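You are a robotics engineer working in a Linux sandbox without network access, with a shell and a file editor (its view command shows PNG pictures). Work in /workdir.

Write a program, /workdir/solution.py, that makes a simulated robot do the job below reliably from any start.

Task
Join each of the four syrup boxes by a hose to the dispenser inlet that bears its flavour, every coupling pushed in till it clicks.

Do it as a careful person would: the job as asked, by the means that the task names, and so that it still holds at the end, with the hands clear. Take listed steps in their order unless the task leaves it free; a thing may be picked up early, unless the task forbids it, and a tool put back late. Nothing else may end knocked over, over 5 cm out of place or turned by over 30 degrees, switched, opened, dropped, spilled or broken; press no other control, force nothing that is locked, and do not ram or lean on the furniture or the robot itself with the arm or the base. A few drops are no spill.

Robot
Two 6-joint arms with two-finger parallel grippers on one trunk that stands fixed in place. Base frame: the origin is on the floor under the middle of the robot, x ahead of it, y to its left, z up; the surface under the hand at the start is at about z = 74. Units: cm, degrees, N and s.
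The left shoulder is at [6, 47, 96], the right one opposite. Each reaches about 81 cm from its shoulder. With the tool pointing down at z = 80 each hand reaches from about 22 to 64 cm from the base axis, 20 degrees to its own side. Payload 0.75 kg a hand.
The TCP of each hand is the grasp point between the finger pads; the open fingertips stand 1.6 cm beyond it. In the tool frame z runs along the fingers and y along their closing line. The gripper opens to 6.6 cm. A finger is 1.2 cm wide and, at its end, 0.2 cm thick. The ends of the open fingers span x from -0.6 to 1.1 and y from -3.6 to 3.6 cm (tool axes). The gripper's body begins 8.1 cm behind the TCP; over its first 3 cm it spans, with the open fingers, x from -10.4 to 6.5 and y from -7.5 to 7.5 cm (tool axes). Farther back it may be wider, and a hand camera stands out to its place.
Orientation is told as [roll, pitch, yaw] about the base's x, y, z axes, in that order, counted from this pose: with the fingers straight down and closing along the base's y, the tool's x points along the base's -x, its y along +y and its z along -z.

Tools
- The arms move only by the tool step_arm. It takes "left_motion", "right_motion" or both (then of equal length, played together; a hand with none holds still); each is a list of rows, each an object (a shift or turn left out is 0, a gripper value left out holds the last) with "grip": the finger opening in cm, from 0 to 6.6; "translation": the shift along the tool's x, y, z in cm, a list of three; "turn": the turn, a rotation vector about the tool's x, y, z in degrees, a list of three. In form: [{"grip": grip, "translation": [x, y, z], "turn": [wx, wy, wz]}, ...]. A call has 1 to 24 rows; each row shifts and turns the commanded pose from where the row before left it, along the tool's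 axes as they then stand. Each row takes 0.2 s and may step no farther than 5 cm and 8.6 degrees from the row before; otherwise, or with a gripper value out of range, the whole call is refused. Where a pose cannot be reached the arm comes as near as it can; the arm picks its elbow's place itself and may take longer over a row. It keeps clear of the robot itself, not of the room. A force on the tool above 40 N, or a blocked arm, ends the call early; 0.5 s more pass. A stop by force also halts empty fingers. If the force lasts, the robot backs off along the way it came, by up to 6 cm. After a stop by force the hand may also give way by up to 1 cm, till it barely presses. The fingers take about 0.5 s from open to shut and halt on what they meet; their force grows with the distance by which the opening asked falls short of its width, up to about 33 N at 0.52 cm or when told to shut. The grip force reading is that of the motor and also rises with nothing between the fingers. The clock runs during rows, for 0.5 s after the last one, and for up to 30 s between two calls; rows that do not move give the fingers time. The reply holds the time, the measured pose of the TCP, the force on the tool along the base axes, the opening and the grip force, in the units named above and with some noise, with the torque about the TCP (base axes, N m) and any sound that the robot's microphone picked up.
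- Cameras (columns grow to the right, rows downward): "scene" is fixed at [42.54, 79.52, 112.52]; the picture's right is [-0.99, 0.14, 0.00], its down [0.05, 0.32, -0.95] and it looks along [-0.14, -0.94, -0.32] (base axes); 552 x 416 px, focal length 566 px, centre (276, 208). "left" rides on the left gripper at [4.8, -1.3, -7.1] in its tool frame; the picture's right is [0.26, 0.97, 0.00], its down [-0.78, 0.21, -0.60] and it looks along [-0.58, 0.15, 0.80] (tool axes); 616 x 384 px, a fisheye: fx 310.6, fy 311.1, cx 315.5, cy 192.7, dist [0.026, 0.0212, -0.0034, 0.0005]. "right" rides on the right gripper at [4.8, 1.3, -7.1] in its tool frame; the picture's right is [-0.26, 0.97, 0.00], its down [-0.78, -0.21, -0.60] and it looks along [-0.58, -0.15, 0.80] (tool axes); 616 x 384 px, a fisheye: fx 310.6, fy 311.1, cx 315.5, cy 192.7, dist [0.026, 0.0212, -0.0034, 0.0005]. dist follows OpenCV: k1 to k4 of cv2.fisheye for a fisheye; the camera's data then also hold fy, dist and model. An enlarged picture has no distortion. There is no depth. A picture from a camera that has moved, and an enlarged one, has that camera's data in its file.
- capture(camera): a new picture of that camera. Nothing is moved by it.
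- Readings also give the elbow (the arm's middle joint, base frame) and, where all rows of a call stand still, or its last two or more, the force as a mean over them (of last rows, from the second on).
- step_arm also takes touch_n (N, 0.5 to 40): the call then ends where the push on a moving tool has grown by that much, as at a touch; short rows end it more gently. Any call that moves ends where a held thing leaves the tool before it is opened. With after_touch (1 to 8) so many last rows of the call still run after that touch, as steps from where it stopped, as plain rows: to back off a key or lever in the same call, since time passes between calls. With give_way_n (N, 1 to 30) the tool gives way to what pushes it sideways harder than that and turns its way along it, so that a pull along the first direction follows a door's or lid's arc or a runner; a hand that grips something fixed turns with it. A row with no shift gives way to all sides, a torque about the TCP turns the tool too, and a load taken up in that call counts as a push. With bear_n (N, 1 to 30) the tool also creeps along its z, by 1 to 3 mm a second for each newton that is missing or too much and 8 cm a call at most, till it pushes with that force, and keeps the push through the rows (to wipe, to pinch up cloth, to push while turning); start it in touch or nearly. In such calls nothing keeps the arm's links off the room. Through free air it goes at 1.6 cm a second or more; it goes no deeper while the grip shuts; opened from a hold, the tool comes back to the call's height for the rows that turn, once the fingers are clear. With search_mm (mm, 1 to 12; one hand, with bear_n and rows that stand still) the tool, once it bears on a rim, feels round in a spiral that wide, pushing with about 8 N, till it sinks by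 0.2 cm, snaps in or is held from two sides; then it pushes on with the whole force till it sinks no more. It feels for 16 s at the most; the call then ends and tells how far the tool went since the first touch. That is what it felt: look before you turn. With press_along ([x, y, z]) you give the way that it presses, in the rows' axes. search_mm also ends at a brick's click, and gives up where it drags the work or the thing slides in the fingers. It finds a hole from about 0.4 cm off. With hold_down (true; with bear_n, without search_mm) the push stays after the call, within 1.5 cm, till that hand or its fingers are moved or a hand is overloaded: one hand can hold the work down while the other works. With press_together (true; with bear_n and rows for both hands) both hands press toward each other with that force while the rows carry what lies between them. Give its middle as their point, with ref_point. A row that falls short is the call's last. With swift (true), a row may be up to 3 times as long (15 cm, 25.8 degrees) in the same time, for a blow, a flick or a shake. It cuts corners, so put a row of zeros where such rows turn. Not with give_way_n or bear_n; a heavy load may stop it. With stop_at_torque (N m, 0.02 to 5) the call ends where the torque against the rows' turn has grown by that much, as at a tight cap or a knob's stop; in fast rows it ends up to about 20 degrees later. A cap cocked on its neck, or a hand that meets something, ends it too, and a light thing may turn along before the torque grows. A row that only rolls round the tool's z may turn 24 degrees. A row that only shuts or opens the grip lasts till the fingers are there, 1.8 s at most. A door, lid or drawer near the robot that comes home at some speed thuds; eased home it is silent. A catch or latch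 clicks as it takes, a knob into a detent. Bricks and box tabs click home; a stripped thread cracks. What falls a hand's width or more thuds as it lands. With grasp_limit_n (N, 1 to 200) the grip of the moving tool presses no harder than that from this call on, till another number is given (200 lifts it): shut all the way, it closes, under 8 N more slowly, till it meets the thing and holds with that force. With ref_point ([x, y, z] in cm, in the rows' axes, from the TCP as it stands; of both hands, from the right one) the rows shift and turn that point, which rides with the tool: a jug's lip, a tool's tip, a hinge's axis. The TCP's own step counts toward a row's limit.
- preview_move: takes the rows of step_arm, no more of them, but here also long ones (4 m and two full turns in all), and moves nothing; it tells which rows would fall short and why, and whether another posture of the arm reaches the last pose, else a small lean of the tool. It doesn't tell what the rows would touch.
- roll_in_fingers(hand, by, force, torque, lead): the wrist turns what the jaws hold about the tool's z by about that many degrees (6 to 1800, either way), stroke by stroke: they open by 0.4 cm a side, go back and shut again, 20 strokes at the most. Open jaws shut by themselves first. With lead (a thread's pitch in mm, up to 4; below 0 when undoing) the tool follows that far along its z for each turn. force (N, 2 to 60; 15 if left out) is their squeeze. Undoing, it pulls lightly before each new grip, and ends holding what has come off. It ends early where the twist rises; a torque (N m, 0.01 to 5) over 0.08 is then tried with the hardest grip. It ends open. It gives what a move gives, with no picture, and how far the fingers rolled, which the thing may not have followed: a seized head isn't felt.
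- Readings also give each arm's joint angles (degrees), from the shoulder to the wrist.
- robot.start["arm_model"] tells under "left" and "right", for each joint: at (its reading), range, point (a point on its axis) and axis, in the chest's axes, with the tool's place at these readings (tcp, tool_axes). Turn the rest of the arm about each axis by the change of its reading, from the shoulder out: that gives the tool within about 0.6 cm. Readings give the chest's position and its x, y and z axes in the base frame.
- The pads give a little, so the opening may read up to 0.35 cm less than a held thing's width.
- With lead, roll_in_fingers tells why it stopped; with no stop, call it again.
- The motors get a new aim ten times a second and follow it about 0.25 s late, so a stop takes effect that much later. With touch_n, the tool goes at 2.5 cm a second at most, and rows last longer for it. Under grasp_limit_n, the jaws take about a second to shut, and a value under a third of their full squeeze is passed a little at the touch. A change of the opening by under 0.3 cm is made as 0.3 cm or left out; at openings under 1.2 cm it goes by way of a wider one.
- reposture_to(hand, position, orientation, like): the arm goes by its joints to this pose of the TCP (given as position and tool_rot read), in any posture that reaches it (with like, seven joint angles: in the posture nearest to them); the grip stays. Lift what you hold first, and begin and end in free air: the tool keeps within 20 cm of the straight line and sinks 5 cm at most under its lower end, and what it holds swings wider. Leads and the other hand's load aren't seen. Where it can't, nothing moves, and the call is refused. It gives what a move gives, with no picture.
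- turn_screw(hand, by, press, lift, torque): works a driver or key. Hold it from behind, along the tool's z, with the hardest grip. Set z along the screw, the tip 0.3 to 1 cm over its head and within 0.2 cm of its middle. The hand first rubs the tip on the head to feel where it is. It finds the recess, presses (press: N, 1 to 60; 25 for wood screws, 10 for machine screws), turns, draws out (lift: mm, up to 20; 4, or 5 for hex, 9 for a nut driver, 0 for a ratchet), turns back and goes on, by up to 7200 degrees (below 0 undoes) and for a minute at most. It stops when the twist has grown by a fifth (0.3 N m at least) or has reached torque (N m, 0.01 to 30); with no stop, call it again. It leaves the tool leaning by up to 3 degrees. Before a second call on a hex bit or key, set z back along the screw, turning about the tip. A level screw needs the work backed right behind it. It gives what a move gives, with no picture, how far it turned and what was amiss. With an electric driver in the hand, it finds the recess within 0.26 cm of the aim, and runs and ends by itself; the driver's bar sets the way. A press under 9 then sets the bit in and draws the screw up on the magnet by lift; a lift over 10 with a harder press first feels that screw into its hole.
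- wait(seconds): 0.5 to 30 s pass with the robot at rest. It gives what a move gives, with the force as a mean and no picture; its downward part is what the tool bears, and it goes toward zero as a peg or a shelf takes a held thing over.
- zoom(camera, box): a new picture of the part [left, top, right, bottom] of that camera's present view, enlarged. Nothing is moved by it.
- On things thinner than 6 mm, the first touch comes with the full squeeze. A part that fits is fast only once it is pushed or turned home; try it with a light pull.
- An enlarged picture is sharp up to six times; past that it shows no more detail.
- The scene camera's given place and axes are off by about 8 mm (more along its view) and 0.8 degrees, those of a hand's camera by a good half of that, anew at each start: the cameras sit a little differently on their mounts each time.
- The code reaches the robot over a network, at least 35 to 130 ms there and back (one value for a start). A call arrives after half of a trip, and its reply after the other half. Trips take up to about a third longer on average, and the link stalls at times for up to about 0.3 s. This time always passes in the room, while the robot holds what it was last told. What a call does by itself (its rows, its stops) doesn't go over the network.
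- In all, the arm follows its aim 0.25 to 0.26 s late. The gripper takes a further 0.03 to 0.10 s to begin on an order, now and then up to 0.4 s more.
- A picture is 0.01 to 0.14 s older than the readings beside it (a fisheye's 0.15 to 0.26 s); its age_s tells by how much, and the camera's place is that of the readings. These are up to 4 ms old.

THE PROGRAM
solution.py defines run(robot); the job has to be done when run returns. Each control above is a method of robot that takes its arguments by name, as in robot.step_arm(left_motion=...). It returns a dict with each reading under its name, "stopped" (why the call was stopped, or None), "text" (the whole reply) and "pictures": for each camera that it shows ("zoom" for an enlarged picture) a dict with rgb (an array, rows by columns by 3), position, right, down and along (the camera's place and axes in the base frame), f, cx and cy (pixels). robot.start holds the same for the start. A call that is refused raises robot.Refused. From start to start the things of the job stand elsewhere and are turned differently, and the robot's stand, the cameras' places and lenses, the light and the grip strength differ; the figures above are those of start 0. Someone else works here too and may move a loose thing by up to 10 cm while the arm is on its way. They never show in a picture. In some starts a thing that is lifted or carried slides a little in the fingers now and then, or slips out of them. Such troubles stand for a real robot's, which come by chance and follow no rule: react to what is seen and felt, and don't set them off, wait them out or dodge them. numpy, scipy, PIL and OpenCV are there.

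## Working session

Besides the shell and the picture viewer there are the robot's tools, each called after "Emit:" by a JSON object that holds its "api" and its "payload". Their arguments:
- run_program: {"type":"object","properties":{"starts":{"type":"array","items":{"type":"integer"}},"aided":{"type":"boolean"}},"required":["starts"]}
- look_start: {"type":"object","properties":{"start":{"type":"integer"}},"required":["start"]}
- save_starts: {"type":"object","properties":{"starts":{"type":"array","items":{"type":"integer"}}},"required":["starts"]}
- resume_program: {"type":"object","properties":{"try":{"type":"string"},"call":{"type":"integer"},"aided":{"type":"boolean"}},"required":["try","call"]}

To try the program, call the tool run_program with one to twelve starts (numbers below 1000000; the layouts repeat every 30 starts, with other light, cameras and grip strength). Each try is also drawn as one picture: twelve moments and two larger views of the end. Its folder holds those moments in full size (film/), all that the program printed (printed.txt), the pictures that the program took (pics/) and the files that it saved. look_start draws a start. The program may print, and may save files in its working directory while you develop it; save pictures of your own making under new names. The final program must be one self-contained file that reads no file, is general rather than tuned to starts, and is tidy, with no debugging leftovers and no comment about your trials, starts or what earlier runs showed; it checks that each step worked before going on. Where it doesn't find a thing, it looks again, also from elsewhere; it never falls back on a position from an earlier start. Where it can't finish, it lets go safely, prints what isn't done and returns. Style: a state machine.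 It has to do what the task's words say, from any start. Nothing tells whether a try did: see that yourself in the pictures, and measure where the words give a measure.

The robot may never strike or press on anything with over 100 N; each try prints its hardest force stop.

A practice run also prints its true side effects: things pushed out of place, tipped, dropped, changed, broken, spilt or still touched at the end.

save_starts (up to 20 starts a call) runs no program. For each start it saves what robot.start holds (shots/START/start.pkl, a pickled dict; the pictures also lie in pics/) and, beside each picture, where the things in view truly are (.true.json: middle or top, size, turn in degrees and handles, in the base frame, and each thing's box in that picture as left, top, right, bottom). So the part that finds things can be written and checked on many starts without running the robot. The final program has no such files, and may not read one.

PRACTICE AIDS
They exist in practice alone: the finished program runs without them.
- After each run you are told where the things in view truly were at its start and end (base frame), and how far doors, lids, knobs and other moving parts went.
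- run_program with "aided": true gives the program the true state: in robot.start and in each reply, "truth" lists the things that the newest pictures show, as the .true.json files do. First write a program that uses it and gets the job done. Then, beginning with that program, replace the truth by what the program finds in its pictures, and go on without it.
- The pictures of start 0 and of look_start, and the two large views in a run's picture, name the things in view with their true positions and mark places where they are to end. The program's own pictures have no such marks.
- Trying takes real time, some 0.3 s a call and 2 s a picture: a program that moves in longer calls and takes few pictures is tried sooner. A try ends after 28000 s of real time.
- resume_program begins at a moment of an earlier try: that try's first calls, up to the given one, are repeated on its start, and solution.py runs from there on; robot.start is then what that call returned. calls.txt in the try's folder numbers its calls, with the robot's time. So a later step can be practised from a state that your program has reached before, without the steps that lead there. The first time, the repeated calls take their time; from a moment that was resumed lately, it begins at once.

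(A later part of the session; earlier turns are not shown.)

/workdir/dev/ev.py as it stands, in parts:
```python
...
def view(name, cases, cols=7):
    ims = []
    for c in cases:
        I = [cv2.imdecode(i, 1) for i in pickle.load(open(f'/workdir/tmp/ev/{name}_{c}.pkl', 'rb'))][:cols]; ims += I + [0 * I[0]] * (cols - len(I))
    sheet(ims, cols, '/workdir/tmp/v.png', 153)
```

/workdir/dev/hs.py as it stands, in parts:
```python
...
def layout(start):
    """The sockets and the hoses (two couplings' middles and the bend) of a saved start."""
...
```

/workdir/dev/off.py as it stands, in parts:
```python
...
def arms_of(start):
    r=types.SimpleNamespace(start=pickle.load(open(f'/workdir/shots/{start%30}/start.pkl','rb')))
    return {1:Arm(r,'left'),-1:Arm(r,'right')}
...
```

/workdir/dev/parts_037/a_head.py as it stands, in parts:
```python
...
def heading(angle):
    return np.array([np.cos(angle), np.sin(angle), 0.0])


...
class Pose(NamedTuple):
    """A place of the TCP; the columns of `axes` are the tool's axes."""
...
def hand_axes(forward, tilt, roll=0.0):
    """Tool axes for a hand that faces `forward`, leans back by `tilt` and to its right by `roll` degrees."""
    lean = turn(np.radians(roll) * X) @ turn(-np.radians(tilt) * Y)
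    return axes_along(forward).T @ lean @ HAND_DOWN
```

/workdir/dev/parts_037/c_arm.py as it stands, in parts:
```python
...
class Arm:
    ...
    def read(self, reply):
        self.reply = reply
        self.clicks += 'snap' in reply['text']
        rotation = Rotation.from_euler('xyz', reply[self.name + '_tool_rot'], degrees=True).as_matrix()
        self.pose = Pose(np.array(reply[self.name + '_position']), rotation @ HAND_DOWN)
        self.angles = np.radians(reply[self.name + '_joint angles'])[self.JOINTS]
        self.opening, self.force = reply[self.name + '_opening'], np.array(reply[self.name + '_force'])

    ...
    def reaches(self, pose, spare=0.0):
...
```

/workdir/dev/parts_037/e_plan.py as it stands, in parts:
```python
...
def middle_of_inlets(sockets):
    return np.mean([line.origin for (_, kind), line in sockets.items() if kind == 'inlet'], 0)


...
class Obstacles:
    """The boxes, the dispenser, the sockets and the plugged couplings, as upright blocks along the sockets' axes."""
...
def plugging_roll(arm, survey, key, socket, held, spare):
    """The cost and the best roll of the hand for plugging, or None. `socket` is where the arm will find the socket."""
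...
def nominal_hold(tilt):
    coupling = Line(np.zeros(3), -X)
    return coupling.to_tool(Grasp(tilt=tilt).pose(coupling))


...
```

```bash
cd /workdir; cat > tmp/t60.py <<'EOF'
exec(open('/workdir/dev/ev.py').read())
for st in range(30):
    S,H=layout(st); arms=arms_of(st); d=middle_of_inlets(S)
    s=types.SimpleNamespace(sockets=S,plugged={},obstacles=Obstacles(S,{}))
    out=[]
    for key in [('lemon','box'),('grape','box'),('lemon','inlet'),('grape','inlet'),('mint','inlet'),('peach','inlet'),('mint','box'),('peach','box')]:
        t=''
        for side in (1,-1):
            r=[plugging_roll(arms[side],s,key,S[key],nominal_hold(tt),1) for tt in (25,35)]
            r=[x[0] for x in r if x]
            t+=(f'{"L" if side>0 else "R"}{min(r):.0f}' if r else '--').ljust(3)
        out.append(t)
    print(f'{st:2d} {d[0]:.0f} {d[1]:4.0f} |',' '.join(out))
EOF
python3 tmp/t60.py; sed -n 1,400p dev/parts/c_arm.py
```

```text
 0 56   -5 | L0 --  L0 --  -- R1  -- R0  L1 --  -- R0  -- R0  -- R0 
 1 51  -10 | L0 --  L0 --  -- R0  -- R0  L1 R0  -- R0  -- R0  -- R1 
 2 51   -5 | L0 --  L0 --  L1 R0  -- R0  L0 R1  -- R0  -- R0  -- R0 
 3 56   -5 | L0 --  L0 --  -- R1  -- R0  L1 --  -- R0  -- R0  -- R0 
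 4 51   10 | L1 --  L0 --  L0 --  L0 --  L0 --  L0 R1  -- R0  -- R0 
 5 51    0 | L0 --  L0 --  L0 R1  L1 R0  L0 --  -- R0  -- R0  -- R0 
 6 51   -5 | L0 --  L0 --  L1 R0  -- R0  L0 R1  -- R0  -- R0  -- R0 
 7 51    0 | L0 --  L0 --  L0 R1  L1 R0  L0 --  -- R0  -- R0  -- R0 
 8 51   -5 | L0 --  L0 --  L1 R0  -- R0  L0 R1  -- R0  -- R0  -- R0 
 9 51    0 | L0 --  L0 --  L0 R1  L1 R0  L0 --  -- R0  -- R0  -- R0 
10 46  -10 | L0 --  L0 R4  L2 R0  -- R0  L1 R0  -- R0  -- R0  -- R1 
11 56    5 | L0 --  L0 --  L0 --  L1 --  L0 --  -- R1  -- R0  -- R0 
12 56    0 | L0 --  L0 --  L1 --  -- R1  L0 --  -- R0  -- R0  -- R0 
13 46  -10 | L0 --  L0 --  L2 R0  -- R0  L1 R0  -- R0  -- R0  -- R1 
14 51    0 | L0 --  L0 --  L0 R1  L1 R0  L0 --  -- R0  -- R0  -- R0 
15 56   -5 | L0 --  L0 --  -- R1  -- R0  L1 --  -- R0  -- R0  -- R0 
16 56    5 | L0 --  L0 --  L0 --  L1 --  L0 --  -- R1  -- R0  -- R0 
17 51    5 | L0 --  L0 --  L0 --  L0 R1  L0 --  L1 R0  -- R0  -- R0 
18 51    0 | L0 --  L0 --  L0 R1  L1 R0  L0 --  -- R0  -- R0  -- R0 
19 46    0 | L0 --  L0 --  L0 R1  L1 R0  L0 R2  L2 R0  -- R0  -- R0 
20 51    5 | L0 --  L0 --  L0 --  L0 R1  L0 --  L1 R0  -- R0  -- R0 
21 51   -5 | L0 --  L0 --  L1 R0  -- R0  L0 R1  -- R0  -- R0  -- R0 
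22 56    0 | L0 --  L0 --  L1 --  -- R1  L0 --  -- R0  -- R0  -- R0 
23 56    5 | L0 --  L0 --  L0 --  L1 --  L0 --  -- R1  -- R0  -- R0 
24 51   -5 | L0 --  L0 --  L1 R0  -- R0  L0 R1  -- R0  -- R0  -- R0 
25 56   10 | L0 --  L0 --  L0 --  L0 --  L0 --  L1 --  -- R0  -- R0 
26 51   10 | L1 --  L0 --  L0 --  L0 --  L0 --  L0 R1  -- R0  -- R0 
27 51   10 | L1 --  L0 --  L0 --  L0 --  L0 --  L0 R1  -- R0  -- R0 
28 51    0 | L0 --  L0 --  L0 R1  L1 R0  L0 --  -- R0  -- R0  -- R0 
29 51   -5 | L0 --  L0 --  L1 R0  -- R0  L0 R1  -- R0  -- R0  -- R0 
# ------------------------------------------------------------------ the arms

# The hand's housing, its rail, the motor with the wrist, and the camera: from and to along each of the tool's axes.
HAND_BODY = np.concatenate([grid(*(np.linspace(low, high, int((high - low) / 2.5) + 2) for low, high in part)) for part in (
    [(-10.4, -5), (-2.4, 2.4), (-14, -9.3)], [(-3, 3), (-7.5, 7.5), (-10.5, -7.6)],
    [(-3.3, 3), (-3, 3), (-28, -10)], [(3.5, 7), (-3.3, 3.3), (-10, -6.5)])])


class Arm:
    """One arm: its kinematics, its newest readings and the pose that it is told to keep."""
    JOINTS = [0, 1, 3, 4, 5, 6]
    STIFFNESS = np.array([75, 230, 250, 55, 90, 17]) * 100.0
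    REACH = 58.5
    LEAST_WRIST_BEND = np.radians(14)
    TRUNK_FRONT, TRUNK_TOP = 16.8, 90

    def __init__(self, robot, name):
        self.robot, self.name = robot, name
        self.side = 1 if name == 'left' else -1
        model = robot.start['arm_model'][name]
        chest = Pose(np.array(robot.start['chest position']), np.array(robot.start['chest axes']).T)
        self.home_angles = np.radians(model['at'])[self.JOINTS]
        self.limits = np.radians(model['range'])[self.JOINTS]
        self.pivots = chest.to_base(np.array(model['point'])[self.JOINTS])
        self.hinges = unit(np.array(model['axis'])[self.JOINTS] @ chest.axes.T)
        self.home = Pose(chest.to_base(np.array(model['tcp'])), chest.axes @ np.array(model['tool_axes']).T)
        self.shoulder = self.pivots[1]
        self.wrist = self.home.to_tool(self.pivots[4])
        self.clicks = 0
        self.read(robot.start)
        self.aim = self.pose
        self.camera = self.pose.to_tool(np.array(robot.start['pictures'][name]['position']))
        self.camera_error, self.calibrated = np.zeros(3), False

    def read(self, reply):
        self.reply = reply
        self.clicks += 'snap' in reply['text']
        rotation = Rotation.from_euler('xyz', reply[self.name + '_tool_rot'], degrees=True).as_matrix()
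        self.pose = Pose(np.array(reply[self.name + '_position']), rotation @ HAND_DOWN)
        self.angles = np.radians(reply[self.name + '_joint angles'])[self.JOINTS]
        self.opening, self.force = reply[self.name + '_opening'], np.array(reply[self.name + '_force'])

    def forward(self, angles):
        """The tool's pose and the Jacobian at these joint angles."""
        rotation, shift, hinges, pivots = np.eye(3), np.zeros(3), [], []
        steps = turn(self.hinges * (angles - self.home_angles)[:, None])
        for hinge, pivot, step in zip(self.hinges, self.pivots, steps):
            hinges.append(rotation @ hinge)
            pivots.append(rotation @ pivot + shift)
            rotation = rotation @ step
            shift = pivots[-1] - rotation @ pivot
        pose = Pose(rotation @ self.home.position + shift, rotation @ self.home.axes)
        return pose, np.c_[np.cross(hinges, pose.position - pivots), hinges].T

    def solve(self, pose):
        """The joint angles for a pose, with the elbow up and the wrist bent downward."""
        angles = self.home_angles.copy()
        now, wanted = self.pivots[4] - self.shoulder, pose.to_base(self.wrist) - self.shoulder
        angles[0] += self.hinges[0, 2] * (np.arctan2(wanted[1], wanted[0]) - np.arctan2(now[1], now[0]))
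        for _ in range(6):
            reached, jacobian = self.forward(angles)
            wrist = reached.to_base(self.wrist)
            slopes = jacobian[:3, :3] + np.cross(jacobian[3:, :3].T, wrist - reached.position).T
            angles[:3] += np.clip(np.linalg.solve(slopes, self.shoulder + wanted - wrist), -0.6, 0.6)
        angles[3:] = 0
        straight, jacobian = self.forward(angles)
        forearm, hinge, fingers = jacobian[3:, 3:].T
        frame = np.array([forearm, hinge, np.cross(forearm, hinge)])
        rest = frame @ pose.axes @ straight.axes.T @ frame.T
        angles[3:] = Rotation.from_matrix(rest).as_euler('XYX') * [1, 1, np.sign(forearm @ fingers)]
        return angles

    def stretch(self, pose):
        return np.linalg.norm(pose.to_base(self.wrist) - self.shoulder)

    def reaches(self, pose, spare=0.0):
        x, _, z = pose.to_base(HAND_BODY).T
        blocked = (x < self.TRUNK_FRONT + 0.4 * spare) & (z < self.TRUNK_TOP) | (z < TABLE + 1.5)
        if blocked.any() or not 22 < self.stretch(pose) < self.REACH - spare:
            return False
        angles = self.solve(pose)
        margins = 0.1 + spare * np.array([0, 0, 0, 0, 0, 0.15])
        within = (angles > self.limits[:, 0] + margins) & (angles < self.limits[:, 1] - margins)
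        return within.all() and angles[4] > self.LEAST_WRIST_BEND + np.radians(3 * spare)

    def route(self, start, goal):
        """Poses along a smooth motion of the joints that does not sag below the straight way."""
        first, last = self.solve(start), self.solve(goal)
        count = int(np.degrees(np.abs(last - first).max()) / 4) + 1
        poses = []
        for share in np.arange(1, count) / count:
            height = start.position[2] + share * (goal.position[2] - start.position[2])
            poses.append(self.forward(first + share * (last - first))[0].raised_to(height))
        return poses + [goal]

    def follow(self, poses, step=4.5, grip=None, **options):
        """Goes straight from pose to pose. Any stop but an awaited touch is a setback."""
        rows, aims = [], [self.aim]
        for goal in poses:
            start = aims[-1]
            shift, spin = goal.position - start.position, turn_vector(start.axes.T @ goal.axes)
            count = int(max(np.linalg.norm(shift) / step, np.linalg.norm(spin) / np.radians(1.8 * step))) + 1
            for _ in range(count):
                rows.append({'translation': list(shift @ aims[-1].axes / count), 'turn': list(np.degrees(spin) / count)})
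                aims.append(Pose(aims[-1].position + shift / count, aims[-1].axes @ turn(spin / count)))
        rows.append({})
        if grip is not None:
            rows[0]['grip'] = grip
        for first in range(0, len(rows), 24):
            self.read(self.robot.step_arm(**{self.name + '_motion': rows[first:first + 24]}, **options))
            if 'lies on the row' in self.reply['text']:
                way = unit(aims[-1].position - aims[0].position)
                self.aim = aims[0].shifted((self.pose.position - aims[0].position) @ way * way)
                return
            if self.reply['stopped'] or 'out of reach' in self.reply['text']:
                note('STOP', self.name, self.reply['stopped'], self.pose.position, aims[-1].position)
                self.aim = self.pose
                raise Setback(self.reply['stopped'] or 'a pose is out of reach')
        self.aim = aims[-1]

    def travel(self, goal, **options):
        self.follow(self.route(self.aim, goal), **options)

    def correct(self, goal, **options):
        """Moves the aim by what the readings lack of the goal, which makes up for friction and sag."""
        aim = Pose(self.aim.position + goal.position - self.pose.position, goal.axes @ self.pose.axes.T @ self.aim.axes)
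        self.follow([aim], step=1.5, **options)

    def renew_aim(self):
        """Tells the robot the aim outright, since rows only add to an aim that stops may have changed."""
        angles = Rotation.from_matrix(self.aim.axes @ HAND_DOWN).as_euler('xyz', degrees=True)
        self.read(self.robot.reposture_to(hand=self.name, position=list(self.aim.position), orientation=list(angles),
                                          like=self.reply[self.name + '_joint angles']))

    def grip(self, opening, **options):
        self.follow([], grip=opening, **options)

    def lag(self):
        """By how much friction and load keep each joint from its aim."""
        return self.solve(self.aim) - self.solve(self.pose)

    def pressing(self, pose, lag, force, point):
        """The aim at which the soft joints, held at this pose and lagging so, exert this force through this point."""
        angles = self.solve(pose)
        torques = self.forward(angles)[1].T @ np.r_[force, np.cross(point - pose.position, force)]
        return self.forward(angles + lag + torques / self.STIFFNESS)[0]

    def calibrate_camera(self):
        """Learns from a picture of the open fingers where the camera really sits on the hand."""
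        picture = Picture(self.robot.capture(camera=self.name)['pictures'][self.name])
        picture.eye, picture.axes = self.pose.to_tool(picture.eye), picture.axes @ self.pose.axes
        shifts = grid(*[np.arange(-1.8, 1.81, 0.15)] * 3)
        line, share = locate(picture, Fingers(self.opening), Line(np.zeros(3), X), shifts, [X], 0.12, fixed_axis=True)
        if share > 0.6:
            self.camera, self.camera_error, self.calibrated = picture.eye - line.origin, line.origin, True
        note('  camera', self.name, line.origin, share)

    def develop(self, data):
        picture = Picture(data)
        picture.eye -= self.pose.axes @ self.camera_error
        picture.leave_out(Fingers(self.opening), self.pose)
        return picture

    def picture(self):
        return self.develop(self.robot.capture(camera=self.name)['pictures'][self.name])

    def close_up(self, overview, point, radius):
        """An enlarged picture of the surroundings of a point in the overview."""
        half = np.clip(radius * overview.pixels_per_cm(point), 52, 150)
        centre = np.clip(overview.project(point), half, overview.size - half)
        box = [int(value) for value in (*(centre - half), *(centre + half))]
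        return self.develop(self.robot.zoom(camera=self.name, box=box)['pictures']['zoom'])
```

```bash
cd /workdir; cat dev/parts/f_hand.py; sed -n 40,125p dev/parts/e_plan.py
```

```text
# ------------------------------------------------------------------ handling a coupling

def hover(arm, goal, **options):
    """Goes to a pose by way of the height at which the hand clears the boxes."""
    above = goal.raised_to(CARRY_HEIGHT + 2)
    arm.follow(arm.route(arm.aim, above if arm.reaches(above) else goal) + [goal], **options)


def look_from_above(arm, survey, coupling, grasp):
    """How far off the survey this arm finds a coupling, when it looks from just above it."""
    middle, forward = coupling.at(COUPLING.middle), coupling.axis if grasp.backward else -coupling.axis
    for tilt, roll in sorted(itertools.product((0, 12, 25, 35), (0, 12, -12, 24, -24)), key=np.linalg.norm):
        axes = hand_axes(forward, tilt, roll)
        pose = Pose(middle - axes @ (arm.camera + [-8, 0, 22]), axes).raised_to(CARRY_HEIGHT + 1)
        if arm.reaches(pose, spare=1) and survey.obstacles.hand_clearance(pose, 6.6) > 2.5:
            break
    else:
        raise Setback('there is no room to look at the coupling')
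    hover(arm, pose, grip=6.6)
    area = HoseMap([arm.picture()], middle - 10, middle + 10)
    offset, likeness = area.offset_from(survey.map, middle)
    note('  above', tilt, roll, offset, likeness)
    keep('above', area, coupling, offset)
    if likeness < 0.4:
        raise Setback('the hoses no longer lie as they did')
    return offset


class Covered(Setback):
    """A close look does not show a coupling in the open."""


def see_coupling(arm, guess, roughly):
    """A lying coupling, from a close look at where it is guessed to be, `roughly` or by an earlier look."""
    middle, level = guess.at(COUPLING.middle), unit(guess.axis * LEVEL)
    picture = arm.close_up(arm.picture(), middle, 5 if roughly else 4)
    axes = axes_near(level, (-12, -6, 0, 6, 12), (-12, -6, 0, 5, 10, 15))
    for sideways, deep, axes in [(1.8, 1.5, axes), (2.8, 2, axes)] if roughly else [(0.6, 0.5, [guess.axis]), (0.8, 1.5, axes)]:
        found, share = locate(picture, COUPLING, guess, shifts_in_view(picture, middle, sideways, deep), axes)
        note('  lying', found.origin - guess.origin, found.axis, share)
        if share > 0.7 and found.at(COUPLING.middle)[2] < middle[2] + 2.3:
            return found
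    raise Covered('the coupling does not lie open where it was')


def see_stretch(arm, guess, roughly):
    """Likewise a stretch of hose."""
    middle, left = guess.at(COUPLING.middle), axes_along(guess.axis)[1]
    area = HoseMap([arm.picture()], middle - 8, middle + 8)
    options = [lying(middle + aside * left, axis) for axis in axes_near(guess.axis, range(-12, 13, 4))
               for aside in np.linspace(-1, 1, 41) * (2 if roughly else 0.8)]
    found = max(options, key=lambda stretch: area.whiteness(stretch) - 0.1 * distance(stretch, guess))
    note('  stretch', found.at(3.1) - middle, area.whiteness(found))
    keep('above', area, found, 0)
    if area.whiteness(found) < 0.5:
        raise Setback('the hose does not lie where it was')
    return found


def approach(arm, survey, coupling, grasp):
    """Brings the open fingers over a surveyed coupling; returns that as the hand finds it."""
    coupling = coupling.shifted(look_from_above(arm, survey, coupling, grasp))
    hover(arm, backed_off(grasp.pose(coupling), 5.5), grip=4.2)
    return (see_stretch if grasp.on_hose else see_coupling)(arm, coupling, roughly=True)


def descend(arm, goal, upward, lowest):
    """Lowers the fingers in short steps until they touch something or are down; returns their height above the goal."""
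    for _ in range(20):
        height = (arm.pose.position - goal.position) @ upward
        note('   down', arm.pose.position - goal.position, arm.force)
        if arm.force @ upward > 7:
            arm.follow([arm.aim.shifted(0.25 * upward)])
            break
        if height < lowest + 0.2:
            break
        arm.correct(goal.shifted(max(lowest, height - (0.55 if height > 0.6 else 0.25)) * upward))
    return height


def take(arm, coupling, grasp):
    """Grips a lying coupling from just above it; returns how it lies in the tool's axes."""
    arm.correct(backed_off(grasp.pose(coupling), 3.2))
    coupling = (see_stretch if grasp.on_hose else see_coupling)(arm, coupling, roughly=False)
    goal, upward = grasp.pose(coupling), grasp.upward(coupling)
    arm.correct(goal.shifted(2.4 * upward), grip=grasp.opening)
    # A hose is so thin that the fingertips have to touch the table.
    if descend(arm, goal, upward, -1.2 if grasp.on_hose else 0) > 0.75:
        raise Setback('a finger has come down on something')
    arm.grip(0, grasp_limit_n=15 if grasp.on_hose else 200)
    note('  opening', arm.opening)
    check_grip(arm, grasp)
    return coupling.to_tool(arm.pose)


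def lift(arm, held, grasp):
    lifted = arm.aim.shifted(2 * UP)
    back = 2 * held.to_base(arm.pose).axis + UP
    arm.follow([lifted, lifted.shifted(back), backed_off(lifted, 5).raised_to(CARRY_HEIGHT)], step=2.5)
    check_grip(arm, grasp)


def pull(arm, tug):
    """Draws the gripped hose along, just above the table and the other hoses."""
    goal = Pose(arm.aim.position + tug.shift, tug.rotation @ arm.aim.axes)
    raised = arm.aim.shifted(TUG_HEIGHT * UP)
    arm.follow([raised] + arm.route(raised, goal.shifted(TUG_HEIGHT * UP)), step=1.5)
    note('  pulled', arm.opening, arm.pose.position - goal.position)
    arm.follow([goal.shifted(UP)], step=1.5)


def check_grip(arm, grasp):
    least, most = (0.25, 1.2) if grasp.on_hose else (1.45, 2.0)
    if not least < arm.opening < most:
        raise Setback('the fingers do not hold what they should')


def lay_down(arm, place, grasp):
    goal = grasp.pose(place)
    hover(arm, goal.shifted(3 * UP), step=3)
    arm.correct(goal.shifted(1.5 * UP))
    arm.correct(goal.shifted(0.3 * UP))
    note('  laid', arm.pose.position - goal.position)


def let_go(arm):
    """Opens the fingers a little and draws them off upward."""
    arm.aim = arm.aim if np.linalg.norm(arm.aim.position - arm.pose.position) < 5 else arm.pose
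    arm.grip(np.clip(arm.opening, 3.0, 6.6), grasp_limit_n=200)
    if arm.aim.position[2] < CARRY_HEIGHT:
        clear = backed_off(arm.aim, 5)
        arm.follow([clear, clear.raised_to(CARRY_HEIGHT + 2)], step=2.5)


def see_held(arm, picture, held):
    """The coupling between the fingers, in the tool's axes; where it is not to be made out, it stays as it was `held`."""
    guess = held.to_base(arm.pose)
    coupling, share = refine(picture, COUPLING, guess)
    if share < 0.65:
        shifts = grid(np.arange(-1.4, 1.41, 0.1), np.arange(-0.4, 0.41, 0.1), np.arange(-0.9, 0.91, 0.15))
        pitched = [turn(np.radians(pitch) * arm.pose.axes[:, 1]) @ guess.axis for pitch in range(-30, 31, 5)]
        coupling, share = max((coupling, share), locate(picture, COUPLING, guess, shifts @ axes_along(guess.axis), pitched),
                              key=lambda fit: fit[1])
    coupling = coupling.to_tool(arm.pose)
    note('  held', coupling, share)
    between_fingers = abs(coupling.at(COUPLING.middle)[1]) < 0.35 and abs(coupling.axis[1]) < 0.2
    return coupling if share > LEAST_SHARE and between_fingers else held


def fingertip_view(arm, overview):
    return arm.close_up(overview, overview.eye + 10 * overview.ray((320, 175)), 3.8)


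def search_socket(arm, overview, flavour, guess):
    """The socket of this flavour near the guess, as the overview shows it, or None."""
    middle = guess.at(SOCKET.middle)
    spots = overview.point(np.reshape(colour_spots(overview, flavour, overview.pixels_per_cm(middle), 0.06), (-1, 2)), middle[2])
    for spot in sorted(spots, key=lambda spot: np.linalg.norm(spot - middle))[:2]:
        if np.linalg.norm(spot - middle) < 13:
            socket = fit_socket(arm.close_up(overview, spot, 3.5), flavour, spot, guess.axis, (-16, -8, 0, 8, 16), 2.5)
            note('  spot', spot - middle, socket)
            if socket is not None:
                return socket
    return None


def find_socket(arm, held, flavour, guess, roll):
    """Carries the coupling to above the socket and looks for it; returns the hold and the socket as seen from there."""
    axes = plugging_pose(held, guess, 0, roll).axes
    for sight in ((-4.5, -7, 20), (-4.5, 7, 20), (-10, -9, 24), (-2, 9, 24)):
        pose = Pose(guess.origin - axes @ (arm.camera + np.multiply(sight, [1, -arm.side, 1])), axes).raised_to(CARRY_HEIGHT)
        if arm.reaches(pose):
            arm.travel(pose, step=3.5)
            overview = arm.picture()
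            socket = search_socket(arm, overview, flavour, guess)
            if socket is not None:
                return see_held(arm, fingertip_view(arm, overview), held), socket
    raise Setback('the socket is not to be seen')


class Plugging:
    """Leads a held coupling into a socket by sight, and presses it home."""

    def __init__(self, arm, held, socket, flavour, roll):
        self.arm, self.held, self.socket, self.roll = arm, held, socket, roll
        front = self.pose(4.5)
        arm.travel(front.shifted(front.axes @ [0, -1.2 * arm.side, 0] + 0.7 * UP), step=3)
        self.overview, middle = arm.picture(), socket.at(SOCKET.middle)
        self.socket = fit_socket(arm.close_up(self.overview, middle, 3.5), flavour, middle, socket.axis, range(-10, 11, 5), 1.5)
        if self.socket is None:
            raise Setback('the socket is lost from sight')
        self.lags, self.twist = {}, 0

    def pose(self, gap, twist=0):
        return plugging_pose(self.held, self.socket, gap, self.roll + twist)

    def tip(self):
        """How deep the tip is in the socket, and how far off its axis."""
        depth, *aside = axes_along(self.socket.axis) @ (self.arm.pose.to_base(self.held.origin) - self.socket.origin)
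        return depth, np.linalg.norm(aside)

    def measure(self, settled):
        """Fits the coupling and, unless that hides it, the socket anew in one picture; a `settled` socket keeps its axis."""
        picture = fingertip_view(self.arm, self.overview)
        self.held = see_held(self.arm, picture, self.held)
        coupling = self.held.to_base(self.arm.pose)
        options = dict(fixed_axis=settled, covered=lambda points: COUPLING.hides(coupling, picture.eye, points))
        fit = refine(picture, SOCKET, self.socket, **options)
        if 0 < fit[1] < 0.7:
            shifts = shifts_in_view(picture, self.socket.at(SOCKET.middle), 0.8, 0.5)
            axes = axes_near(self.socket.axis, (0,) if settled else (-5, 0, 5))
            fit = max(fit, locate(picture, SOCKET, self.socket, shifts, axes, **options), key=lambda fit: fit[1])
        if fit[1] > LEAST_SHARE:
            self.socket = fit[0]
        note('  socket', *fit, 'tip', *self.tip(), np.degrees(axes_along(self.socket.axis) @ -coupling.axis)[1:])

    def rehearse(self):
        """Twists to and fro in free air, to learn how the joints lag either way."""
        for twist in (-TWIST, TWIST, -TWIST):
            self.arm.follow([self.pose(3, twist)], step=3)
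            self.lags[twist] = self.arm.lag()
        self.arm.follow([self.pose(3)], step=3)

    def line_up(self):
        for gap in (2.4, 1.7, 1.1, 0.5, 0.35, 0.25):
            self.arm.correct(self.pose(gap))
            self.measure(settled=gap < 1.5)
            if gap < 1 and self.tip()[1] < 0.1:
                return

    def enter(self):
        """Pushes straight on from before the mouth; returns whether the tip has gone in."""
        arm = self.arm
        arm.correct(self.pose(0.05))
        lag, axis = arm.lag(), self.socket.axis
        for force in (3, 6, 9, 12, 15, 18):
            pose = self.pose(-np.clip(self.tip()[0] + 0.15, 0, STEM_LENGTH))
            arm.follow([arm.pressing(pose, lag, force * axis, self.socket.origin)], step=3)
            note('   straight', force, *self.tip(), np.array(arm.reply[arm.name + '_force']))
            if self.tip()[0] > 0.7 or self.tip()[1] > 0.5:
                break
        self.measure(settled=True)
        return self.tip()[0] > 0.3 and self.tip()[1] < 0.25

    def strokes(self, forces):
        """Presses with these forces in turn while twisting to and fro, which eases the seal; yields after each stroke."""
        arm = self.arm
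        for force, twist in itertools.product(forces, (TWIST, -TWIST, TWIST, -TWIST)):
            gap = -min(self.tip()[0], STEM_LENGTH + 0.3)
            arm.follow([arm.pressing(self.pose(gap, angle), self.lags[twist], force * self.socket.axis, self.socket.origin)
                        for angle in np.linspace(self.twist, twist, 5)], step=3)
            self.twist = twist
            note('   stroke', force, twist, *self.tip(), np.array(arm.reply[arm.name + '_force']), arm.clicks)
            yield

    def ease_off(self):
        arm = self.arm
        arm.follow([arm.pressing(arm.pose, np.mean(list(self.lags.values()), 0), np.zeros(3), self.socket.origin)], step=3)

    def press_home(self):
        """Returns whether the coupling has clicked home; if not, it is out of the socket again."""
        clicks = self.arm.clicks
        if self.enter() and self.arm.clicks == clicks:
            for _ in self.strokes((12, 14, 16, 18, 20, 22, 24)):
                if self.arm.clicks > clicks or self.tip()[1] > 0.7:
                    break
        if self.arm.clicks > clicks:
            self.ease_off()
            return True
        self.draw_out()
        return False

    def draw_out(self):
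        if self.tip()[0] > 0.3 and not any(self.tip()[0] < 0 for _ in self.strokes((-6, -10, -14, -17, -20))):
            self.ease_off()
            raise Stuck('the coupling neither clicks nor comes out')
        self.arm.follow([self.pose(1.5, self.twist), self.pose(3)], step=2)
        self.twist = 0


class Stuck(Setback):
    """The coupling sits in a socket, so the hand must not carry it off."""

    def read(self, correction):
        self.correction = correction @ self.correction
        for picture in self.pictures:
            picture.axes = picture.axes @ correction.T
        self.sockets, self.seen = track_sockets(socket_map(self.pictures), self.sockets)
        self.dispenser = middle_of_inlets(self.sockets)
        middle = self.dispenser + [-15, 18 * self.side, 0]
        self.map = HoseMap(self.pictures, middle - [27, 42, 0], middle + [27, 42, 0])
        self.edge = self.table_edge()
        self.plugged = {key: plugged_in(self.sockets[key]) for key in self.keys}
        self.obstacles = Obstacles(self.sockets, self.plugged)
        self.loose = [coupling for coupling in self.map.couplings(0.42) if self.is_loose(coupling)]

    def amend(self, surveyed, found):
        """Turns the pictures so that a point lies where the hand has found it."""
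        self.read(turn_between(unit(surveyed - self.map.eye), unit(np.r_[found[:2], surveyed[2]] - self.map.eye)))

    def table_edge(self):
        """How far ahead of the robot the table begins."""
        colour = self.map.log - self.map.log[..., 1:2] * [1, 0.85, 1]
        table = np.median(colour[np.abs(self.map.points[..., 0] - self.dispenser[0] + 12) < 8], 0)
        share = (np.linalg.norm(colour - table, axis=2) < 0.15).mean(0)
        return self.map.points[0, np.argmax(share > 0.35), 0]

    def is_loose(self, coupling):
        """Whether something that looks like a coupling lies on the table and is none of the plugged ones."""
        middle = coupling.at(COUPLING.middle)
        for other in self.plugged.values():
            along, aside, _ = axes_along(other.axis) @ (middle - self.map.image_of(other.at(COUPLING.middle)))
            if np.hypot(along, aside) < 1.5 or (abs(along) < 5 and abs(aside) < 2 and abs(coupling.axis @ other.axis) > 0.8):
                return False
        return self.edge - 2 < middle[0] < self.dispenser[0] + 2

    def empty_sockets(self):
        """The sockets that should hold a coupling but plainly do not."""
        def bare(coupling):
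            cells = self.map.image_of(coupling.at(COUPLING.middle)) + grid([-0.5, 0, 0.5], [-0.5, 0, 0.5], [0])[None]
            return self.map.value(self.map.white + ~self.map.clear, cells).max() < 0.15
        return {key for key in self.seen & self.keys if abs(self.sockets[key].origin - self.map.eye)[1] < 24 and bare(self.plugged[key])}

    def certainty(self, coupling):
        """From 0 for what may as well be a crossing of hoses, to 1 for what surely is a coupling."""
        return np.clip((self.map.score(coupling) - 0.6) / 0.3, 0, 1)

    def own(self, hint=None):
        """The likeliest loose couplings that belong to this side, which those do that are near the hint."""
        alone = sum((self.sockets[key].origin - self.dispenser)[1] * self.side < 0 for key in self.keys if key[1] == 'box') >= 2
        return [coupling for coupling in self.loose if (coupling.at(8) - self.dispenser)[1] * self.side > 0
                or (alone and self.certainty(coupling) > 0.3) or (hint and distance(hint.place, coupling) < 7)][:12]

    def hoses_from(self, coupling):
        return [hose for hose in self.map.follow(coupling, self.edge)
                if self.is_loose(hose.end) or hose.path[-1, 0] < self.edge]

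    def exposure(self, places):
        """How far places lie within the strip where a coupling may slip off the table or out of the hands' reach."""
        return np.maximum(0, max(self.edge + 6, Arm.TRUNK_FRONT + 11) - places[..., 0])

    def first_ends(self, spare_hose):
        """The hoses whose ends may go to a box, the best first.

        Of two hoses the rear one goes first, lest the other sweep it off the table. Of a hose's ends the one goes first
        from which it will curve toward the inlets without a loop, unless the other lies exposed.
        """
        ends = []
        for coupling in self.own():
            stub = untraced(coupling)
            hose = min(self.hoses_from(coupling) + [stub._replace(path=stub.path[::-1])], key=lambda hose: hose.cost)
            steps = np.diff(hose.path, axis=0)
            curve = self.side * np.cross(steps[:-1], steps[1:])[:, 2].sum()
            cost = (1 - 0.7 * self.certainty(coupling)) * (hose.cost + UNLIKENESS * (1 - self.map.score(coupling)))
            cost += spare_hose * max(0, hose.path[:, 0].mean() - self.edge - 8)
            exposure = self.exposure(hose.end.at(COUPLING.middle))
            ends.append(Hose(hose.path[::-1], coupling, cost + 2 * np.clip(1 - curve, 0, 2) + min(30, 0.5 * exposure * (exposure + 4))))
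            ends += [hose._replace(cost=cost + 4)] * int(exposure > 4)
        return best_for_each_end(ends)[:4]

    def far_ends(self, key, hint, spare_hose):
        """The ways that the hose may run that is plugged in here, the likeliest first.

        A way costs what it costs by itself, plus the best account of the couplings that are then left over.
        """
        own = self.own(hint)
        ways = [(coupling, way) for coupling in own for way in self.hoses_from(coupling)] if spare_hose else []
        hoses = self.hoses_from(self.plugged[key])
        hoses += [untraced(coupling)._replace(cost=UNTRACED + UNLIKENESS * (1 - self.map.score(coupling))) for coupling in own]
```

```bash
cd /workdir; ls tmp/ev | grep ri_hoist | tr '\n' ' '; cat > tmp/vw.py <<'EOF'
exec(open('/workdir/dev/ev.py').read())
view(sys.argv[1], sys.argv[2].split(','), int(sys.argv[3]) if len(sys.argv)>3 else 7)
EOF
python3 tmp/vw.py ri_hoist $(ls tmp/ev | grep ri_hoist | sed 's/ri_hoist_//; s/.pkl//' | head -6 | paste -sd,) 8
```

```text
ri_hoist_0R0.pkl ri_hoist_10L0.pkl ri_hoist_12R0.pkl ri_hoist_13L0.pkl ri_hoist_13R0.pkl ri_hoist_14R0.pkl ri_hoist_16L0.pkl ri_hoist_16R0.pkl ri_hoist_17L0.pkl ri_hoist_18R0.pkl ri_hoist_1R0.pkl ri_hoist_20L0.pkl ri_hoist_20R0.pkl ri_hoist_21R0.pkl ri_hoist_22L0.pkl ri_hoist_23R0.pkl ri_hoist_26L0.pkl ri_hoist_27L0.pkl ri_hoist_27R0.pkl ri_hoist_28L0.pkl ri_hoist_28R0.pkl ri_hoist_29R0.pkl ri_hoist_2L0.pkl ri_hoist_4L0.pkl ri_hoist_4R0.pkl ri_hoist_6L0.pkl ri_hoist_6R0.pkl ri_hoist_7R0.pkl ri_hoist_8R0.pkl 
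```

View /workdir/tmp/v.png

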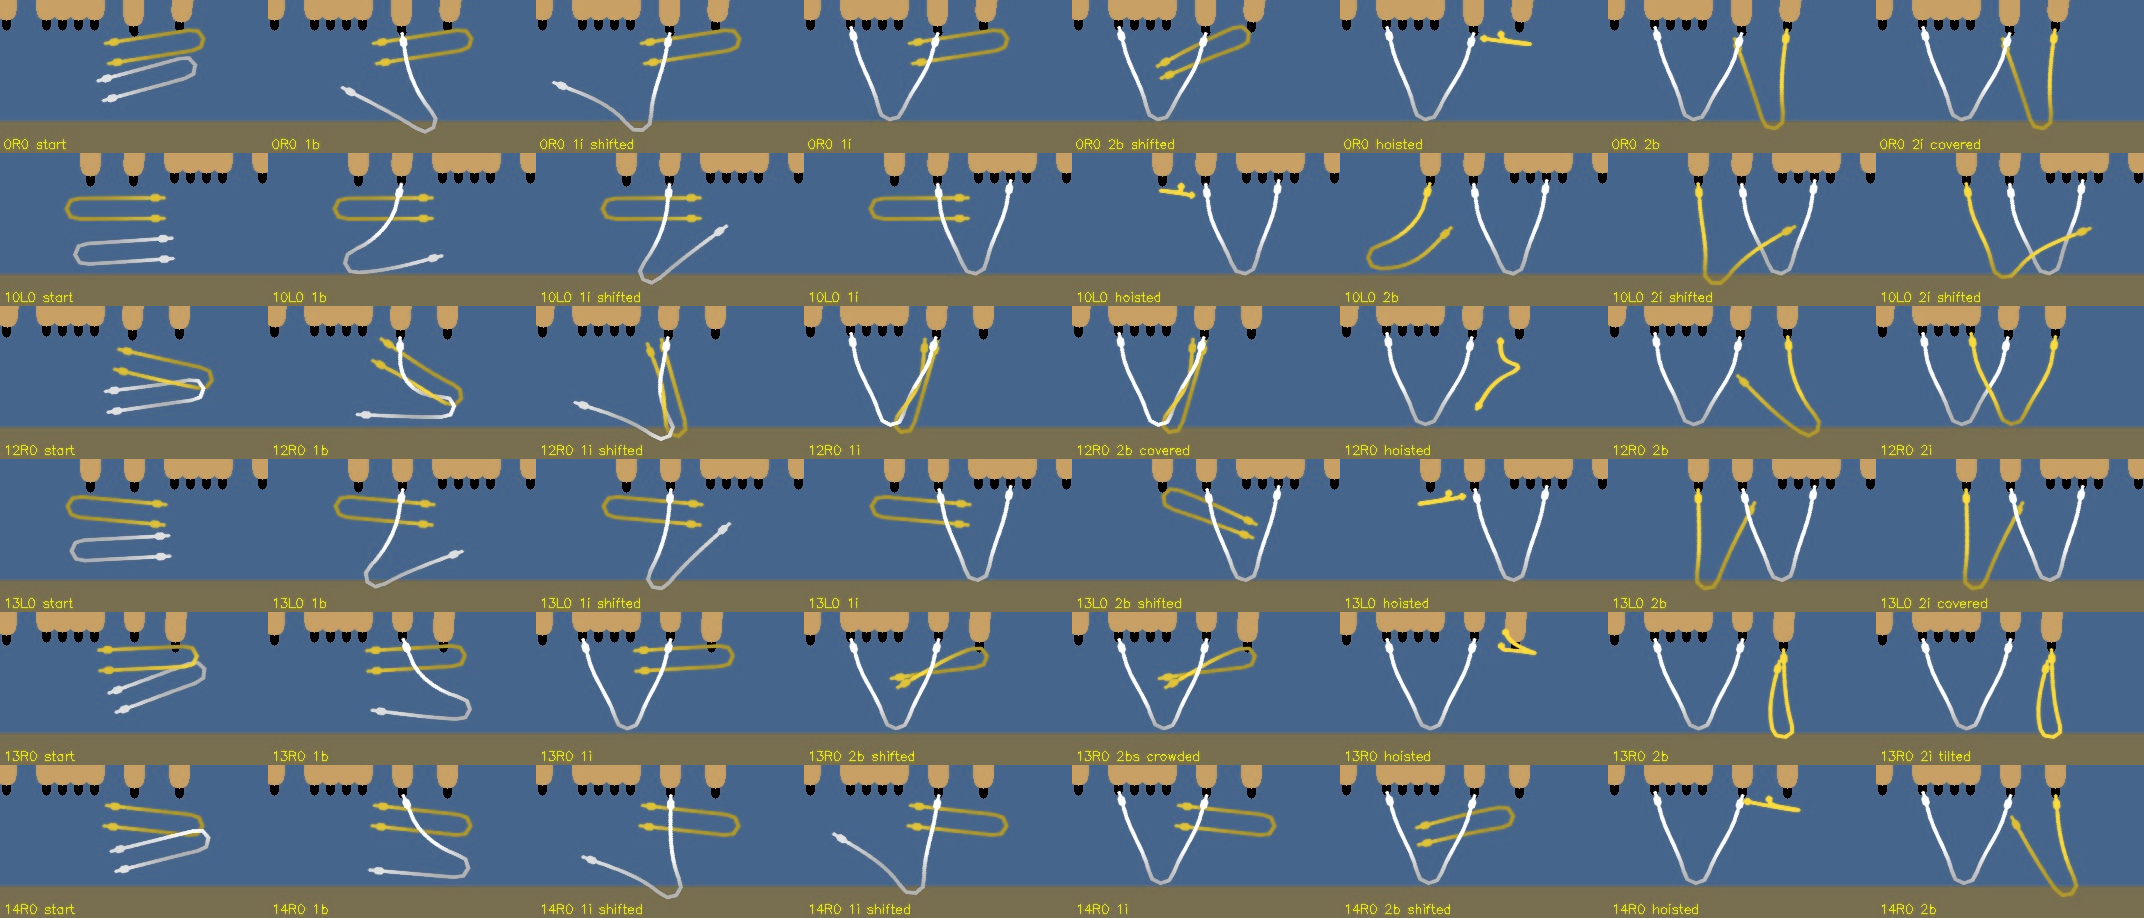

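```bash
cd /workdir; cat > tmp/t61.py <<'EOF'
exec(open('/workdir/dev/ev.py').read())
arm=arms_of(0)[1]
print(np.degrees(arm.limits).round(), arm.wrist, arm.shoulder)
for z in (141,120):
  for tilt in (110,90,70,50):
    print('z',z,'tilt',tilt)
    for x in (52,46,40,34,28):
        row=[]
        for y in (50,40,30,20,10,0):
            ok=[h for h in range(-90,91,10) if arm.reaches(Pose(np.array([x,y,z]),hand_axes(heading(np.radians(h)),tilt)),1)]
            row.append(f'{ok[0]:3d}..{ok[-1]:3d}{"*" if len(ok)!=(ok[-1]-ok[0])//10+1 else " "}' if ok else '   -     ')
        print(x,' '.join(row))
EOF
python3 tmp/t61.py; cat dev/parts/a_head.py
```

```text
[[-175.  175.]
 [-104.   70.]
 [   2.  178.]
 [-175.  175.]
 [-105.  126.]
 [-175.  175.]] [ -0.01   0.   -19.98] [ 5.99 46.99 95.98]
z 141 tilt 110
52 -60.. 70* -70.. 50* -80.. 40* -70.. 10* -60..-20*    -     
46 -80.. 80* -90.. 70* -90.. 50* -90.. 20* -80..  0*    -     
40 -90.. 90* -90.. 90* -90.. 60* -90.. 30* -90..  0* -80..-30*
34 -90.. 90* -90.. 90* -90.. 70* -90.. 40* -90.. 10* -90..-20*
28 -80.. 90  -90.. 70* -90.. 60* -90.. 50* -90.. 10* -90..-20*
z 141 tilt 90
52 -40.. 50  -50.. 30  -50.. 10  -50..-10     -         -     
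46 -50.. 60  -70.. 50  -70.. 30  -70..  0  -50..-30     -     
40 -70.. 80  -80.. 60  -90.. 40  -90.. 10  -80..-20     -     
34 -80.. 90  -90.. 70  -90.. 50  -90.. 20  -90..-10  -70..-50 
28 -60.. 80  -90.. 60  -90.. 50  -90.. 20  -90..-10  -90..-40 
z 141 tilt 70
52    -         -         -         -         -         -     
46 -20.. 30  -30.. 10  -20..-20     -         -         -     
40 -40.. 50  -50.. 30  -60..  0  -40..-40     -         -     
34 -50.. 60  -70.. 40  -80.. 10  -70..-20     -         -     
28 -50.. 70  -80.. 40  -90.. 20  -90..-10  -60..-50     -     
z 141 tilt 50
52    -         -         -         -         -         -     
46    -         -         -         -         -         -     
40    -         -         -         -         -         -     
34    -         -         -         -         -         -     
28    -         -         -         -         -         -     
z 120 tilt 110
52 -90.. 90* -90.. 90* -90.. 70* -90.. 50* -90.. 20* -90..  0*
46 -80.. 90* -90.. 80* -90.. 70* -90.. 60* -90.. 30* -90.. 10*
40 -80.. 90* -90.. 70* -90.. 60* -90.. 50* -90.. 40* -90.. 10*
34 -70.. 80* -90.. 60* -90.. 50* -90.. 40* -90.. 40* -90.. 20*
28 -50.. 70* -80.. 40* -90.. 30* -90.. 30* -90.. 30* -90.. 20*
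z 120 tilt 90
52 -90.. 90* -90.. 80* -90.. 60* -90.. 40* -90.. 20* -80..-10*
46 -90.. 90* -90.. 80* -90.. 70* -90.. 50* -90.. 30* -90..  0*
40 -80.. 90* -90.. 70* -90.. 60* -90.. 50* -90.. 30* -90..  0*
34 -70.. 80* -90.. 70* -90.. 50* -90.. 50* -90.. 40* -90.. 10*
28 -60.. 70  -90.. 50  -90.. 40* -90.. 40* -90.. 30* -90.. 10*
z 120 tilt 70
52 -80.. 80  -90.. 70  -90.. 50  -90.. 30  -80..  0  -60..-30 
46 -90.. 90  -90.. 80  -90.. 70  -90.. 40  -90.. 10  -80..-20 
40 -80.. 90  -90.. 80  -90.. 60  -90.. 50  -90.. 20  -90..-10 
34 -80.. 90  -90.. 70  -90.. 60  -90.. 50  -90.. 30  -90..  0 
28 -60.. 80  -90.. 60  -90.. 40  -90.. 40  -90.. 30  -90..  0 
z 120 tilt 50
52 -60.. 70  -80.. 60  -80.. 40  -70.. 10  -40..-30     -     
46 -80.. 90  -90.. 80  -90.. 50  -90.. 30  -80..-10     -     
40 -80.. 90  -90.. 80  -90.. 60  -90.. 40  -90.. 10  -70..-40 
34 -80.. 90  -90.. 70  -90.. 60  -90.. 40  -90.. 10  -90..-20 
28 -70.. 80  -90.. 60  -90.. 50  -90.. 40  -90.. 20  -90..-20 
"""Joins each syrup box by a hose to the dispenser inlet of its flavour.

Units are cm, N and radians; places are in the base frame unless a name says otherwise.
"""
import itertools
from dataclasses import dataclass
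from typing import NamedTuple

import cv2
import numpy as np
from scipy import ndimage
from scipy.spatial.distance import cdist
from scipy.spatial.transform import Rotation

TABLE = 74.0
SOCKET_HEIGHT = TABLE + 4.2
CARRY_HEIGHT = TABLE + 15
X, Y, UP = np.eye(3)
LEVEL = X + Y


class Setback(Exception):
    """A step did not work; the job goes on from a new look at the table."""


# ------------------------------------------------------------------ geometry

def unit(v):
    return v / np.linalg.norm(v, axis=-1, keepdims=True)


def turn(rotation_vector):
    return Rotation.from_rotvec(rotation_vector).as_matrix()


def turn_vector(matrix):
    return Rotation.from_matrix(matrix).as_rotvec()


def turn_between(a, b):
    """The smallest rotation that takes the direction a to b."""
    normal = np.cross(a, b)
    sine = np.linalg.norm(normal) + 1e-12
    return turn(normal / sine * np.arctan2(sine, a @ b))


def heading(angle):
    return np.array([np.cos(angle), np.sin(angle), 0.0])


def axes_along(axis):
    """Rows: the axis, the level direction to its left, and the one above both."""
    left = unit(np.cross(UP, axis))
    return np.array([axis, left, np.cross(axis, left)])


def grid(*ranges):
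    return np.stack(np.meshgrid(*ranges, indexing='ij'), -1).reshape(-1, len(ranges))


class Pose(NamedTuple):
    """A place of the TCP; the columns of `axes` are the tool's axes."""
    position: np.ndarray
    axes: np.ndarray

    def shifted(self, by):
        return Pose(self.position + by, self.axes)

    def raised_to(self, height):
        return self.shifted(max(0, height - self.position[2]) * UP)

    def turned(self, rotation, pivot):
        return Pose(pivot + rotation @ (self.position - pivot), rotation @ self.axes)

    def to_base(self, points):
        return self.position + points @ self.axes.T

    def to_tool(self, points):
        return (points - self.position) @ self.axes


class Line(NamedTuple):
    """A round part: its front end, and the axis from there into the part."""
    origin: np.ndarray
    axis: np.ndarray

    def at(self, distance):
        return self.origin + distance * self.axis

    def shifted(self, by):
        return Line(self.origin + by, self.axis)

    def to_base(self, pose):
        return Line(pose.to_base(self.origin), pose.axes @ self.axis)

    def to_tool(self, pose):
        return Line(pose.to_tool(self.origin), self.axis @ pose.axes)


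HAND_DOWN = np.diag([-1.0, 1.0, -1.0])


def hand_axes(forward, tilt, roll=0.0):
    """Tool axes for a hand that faces `forward`, leans back by `tilt` and to its right by `roll` degrees."""
    lean = turn(np.radians(roll) * X) @ turn(-np.radians(tilt) * Y)
    return axes_along(forward).T @ lean @ HAND_DOWN
```

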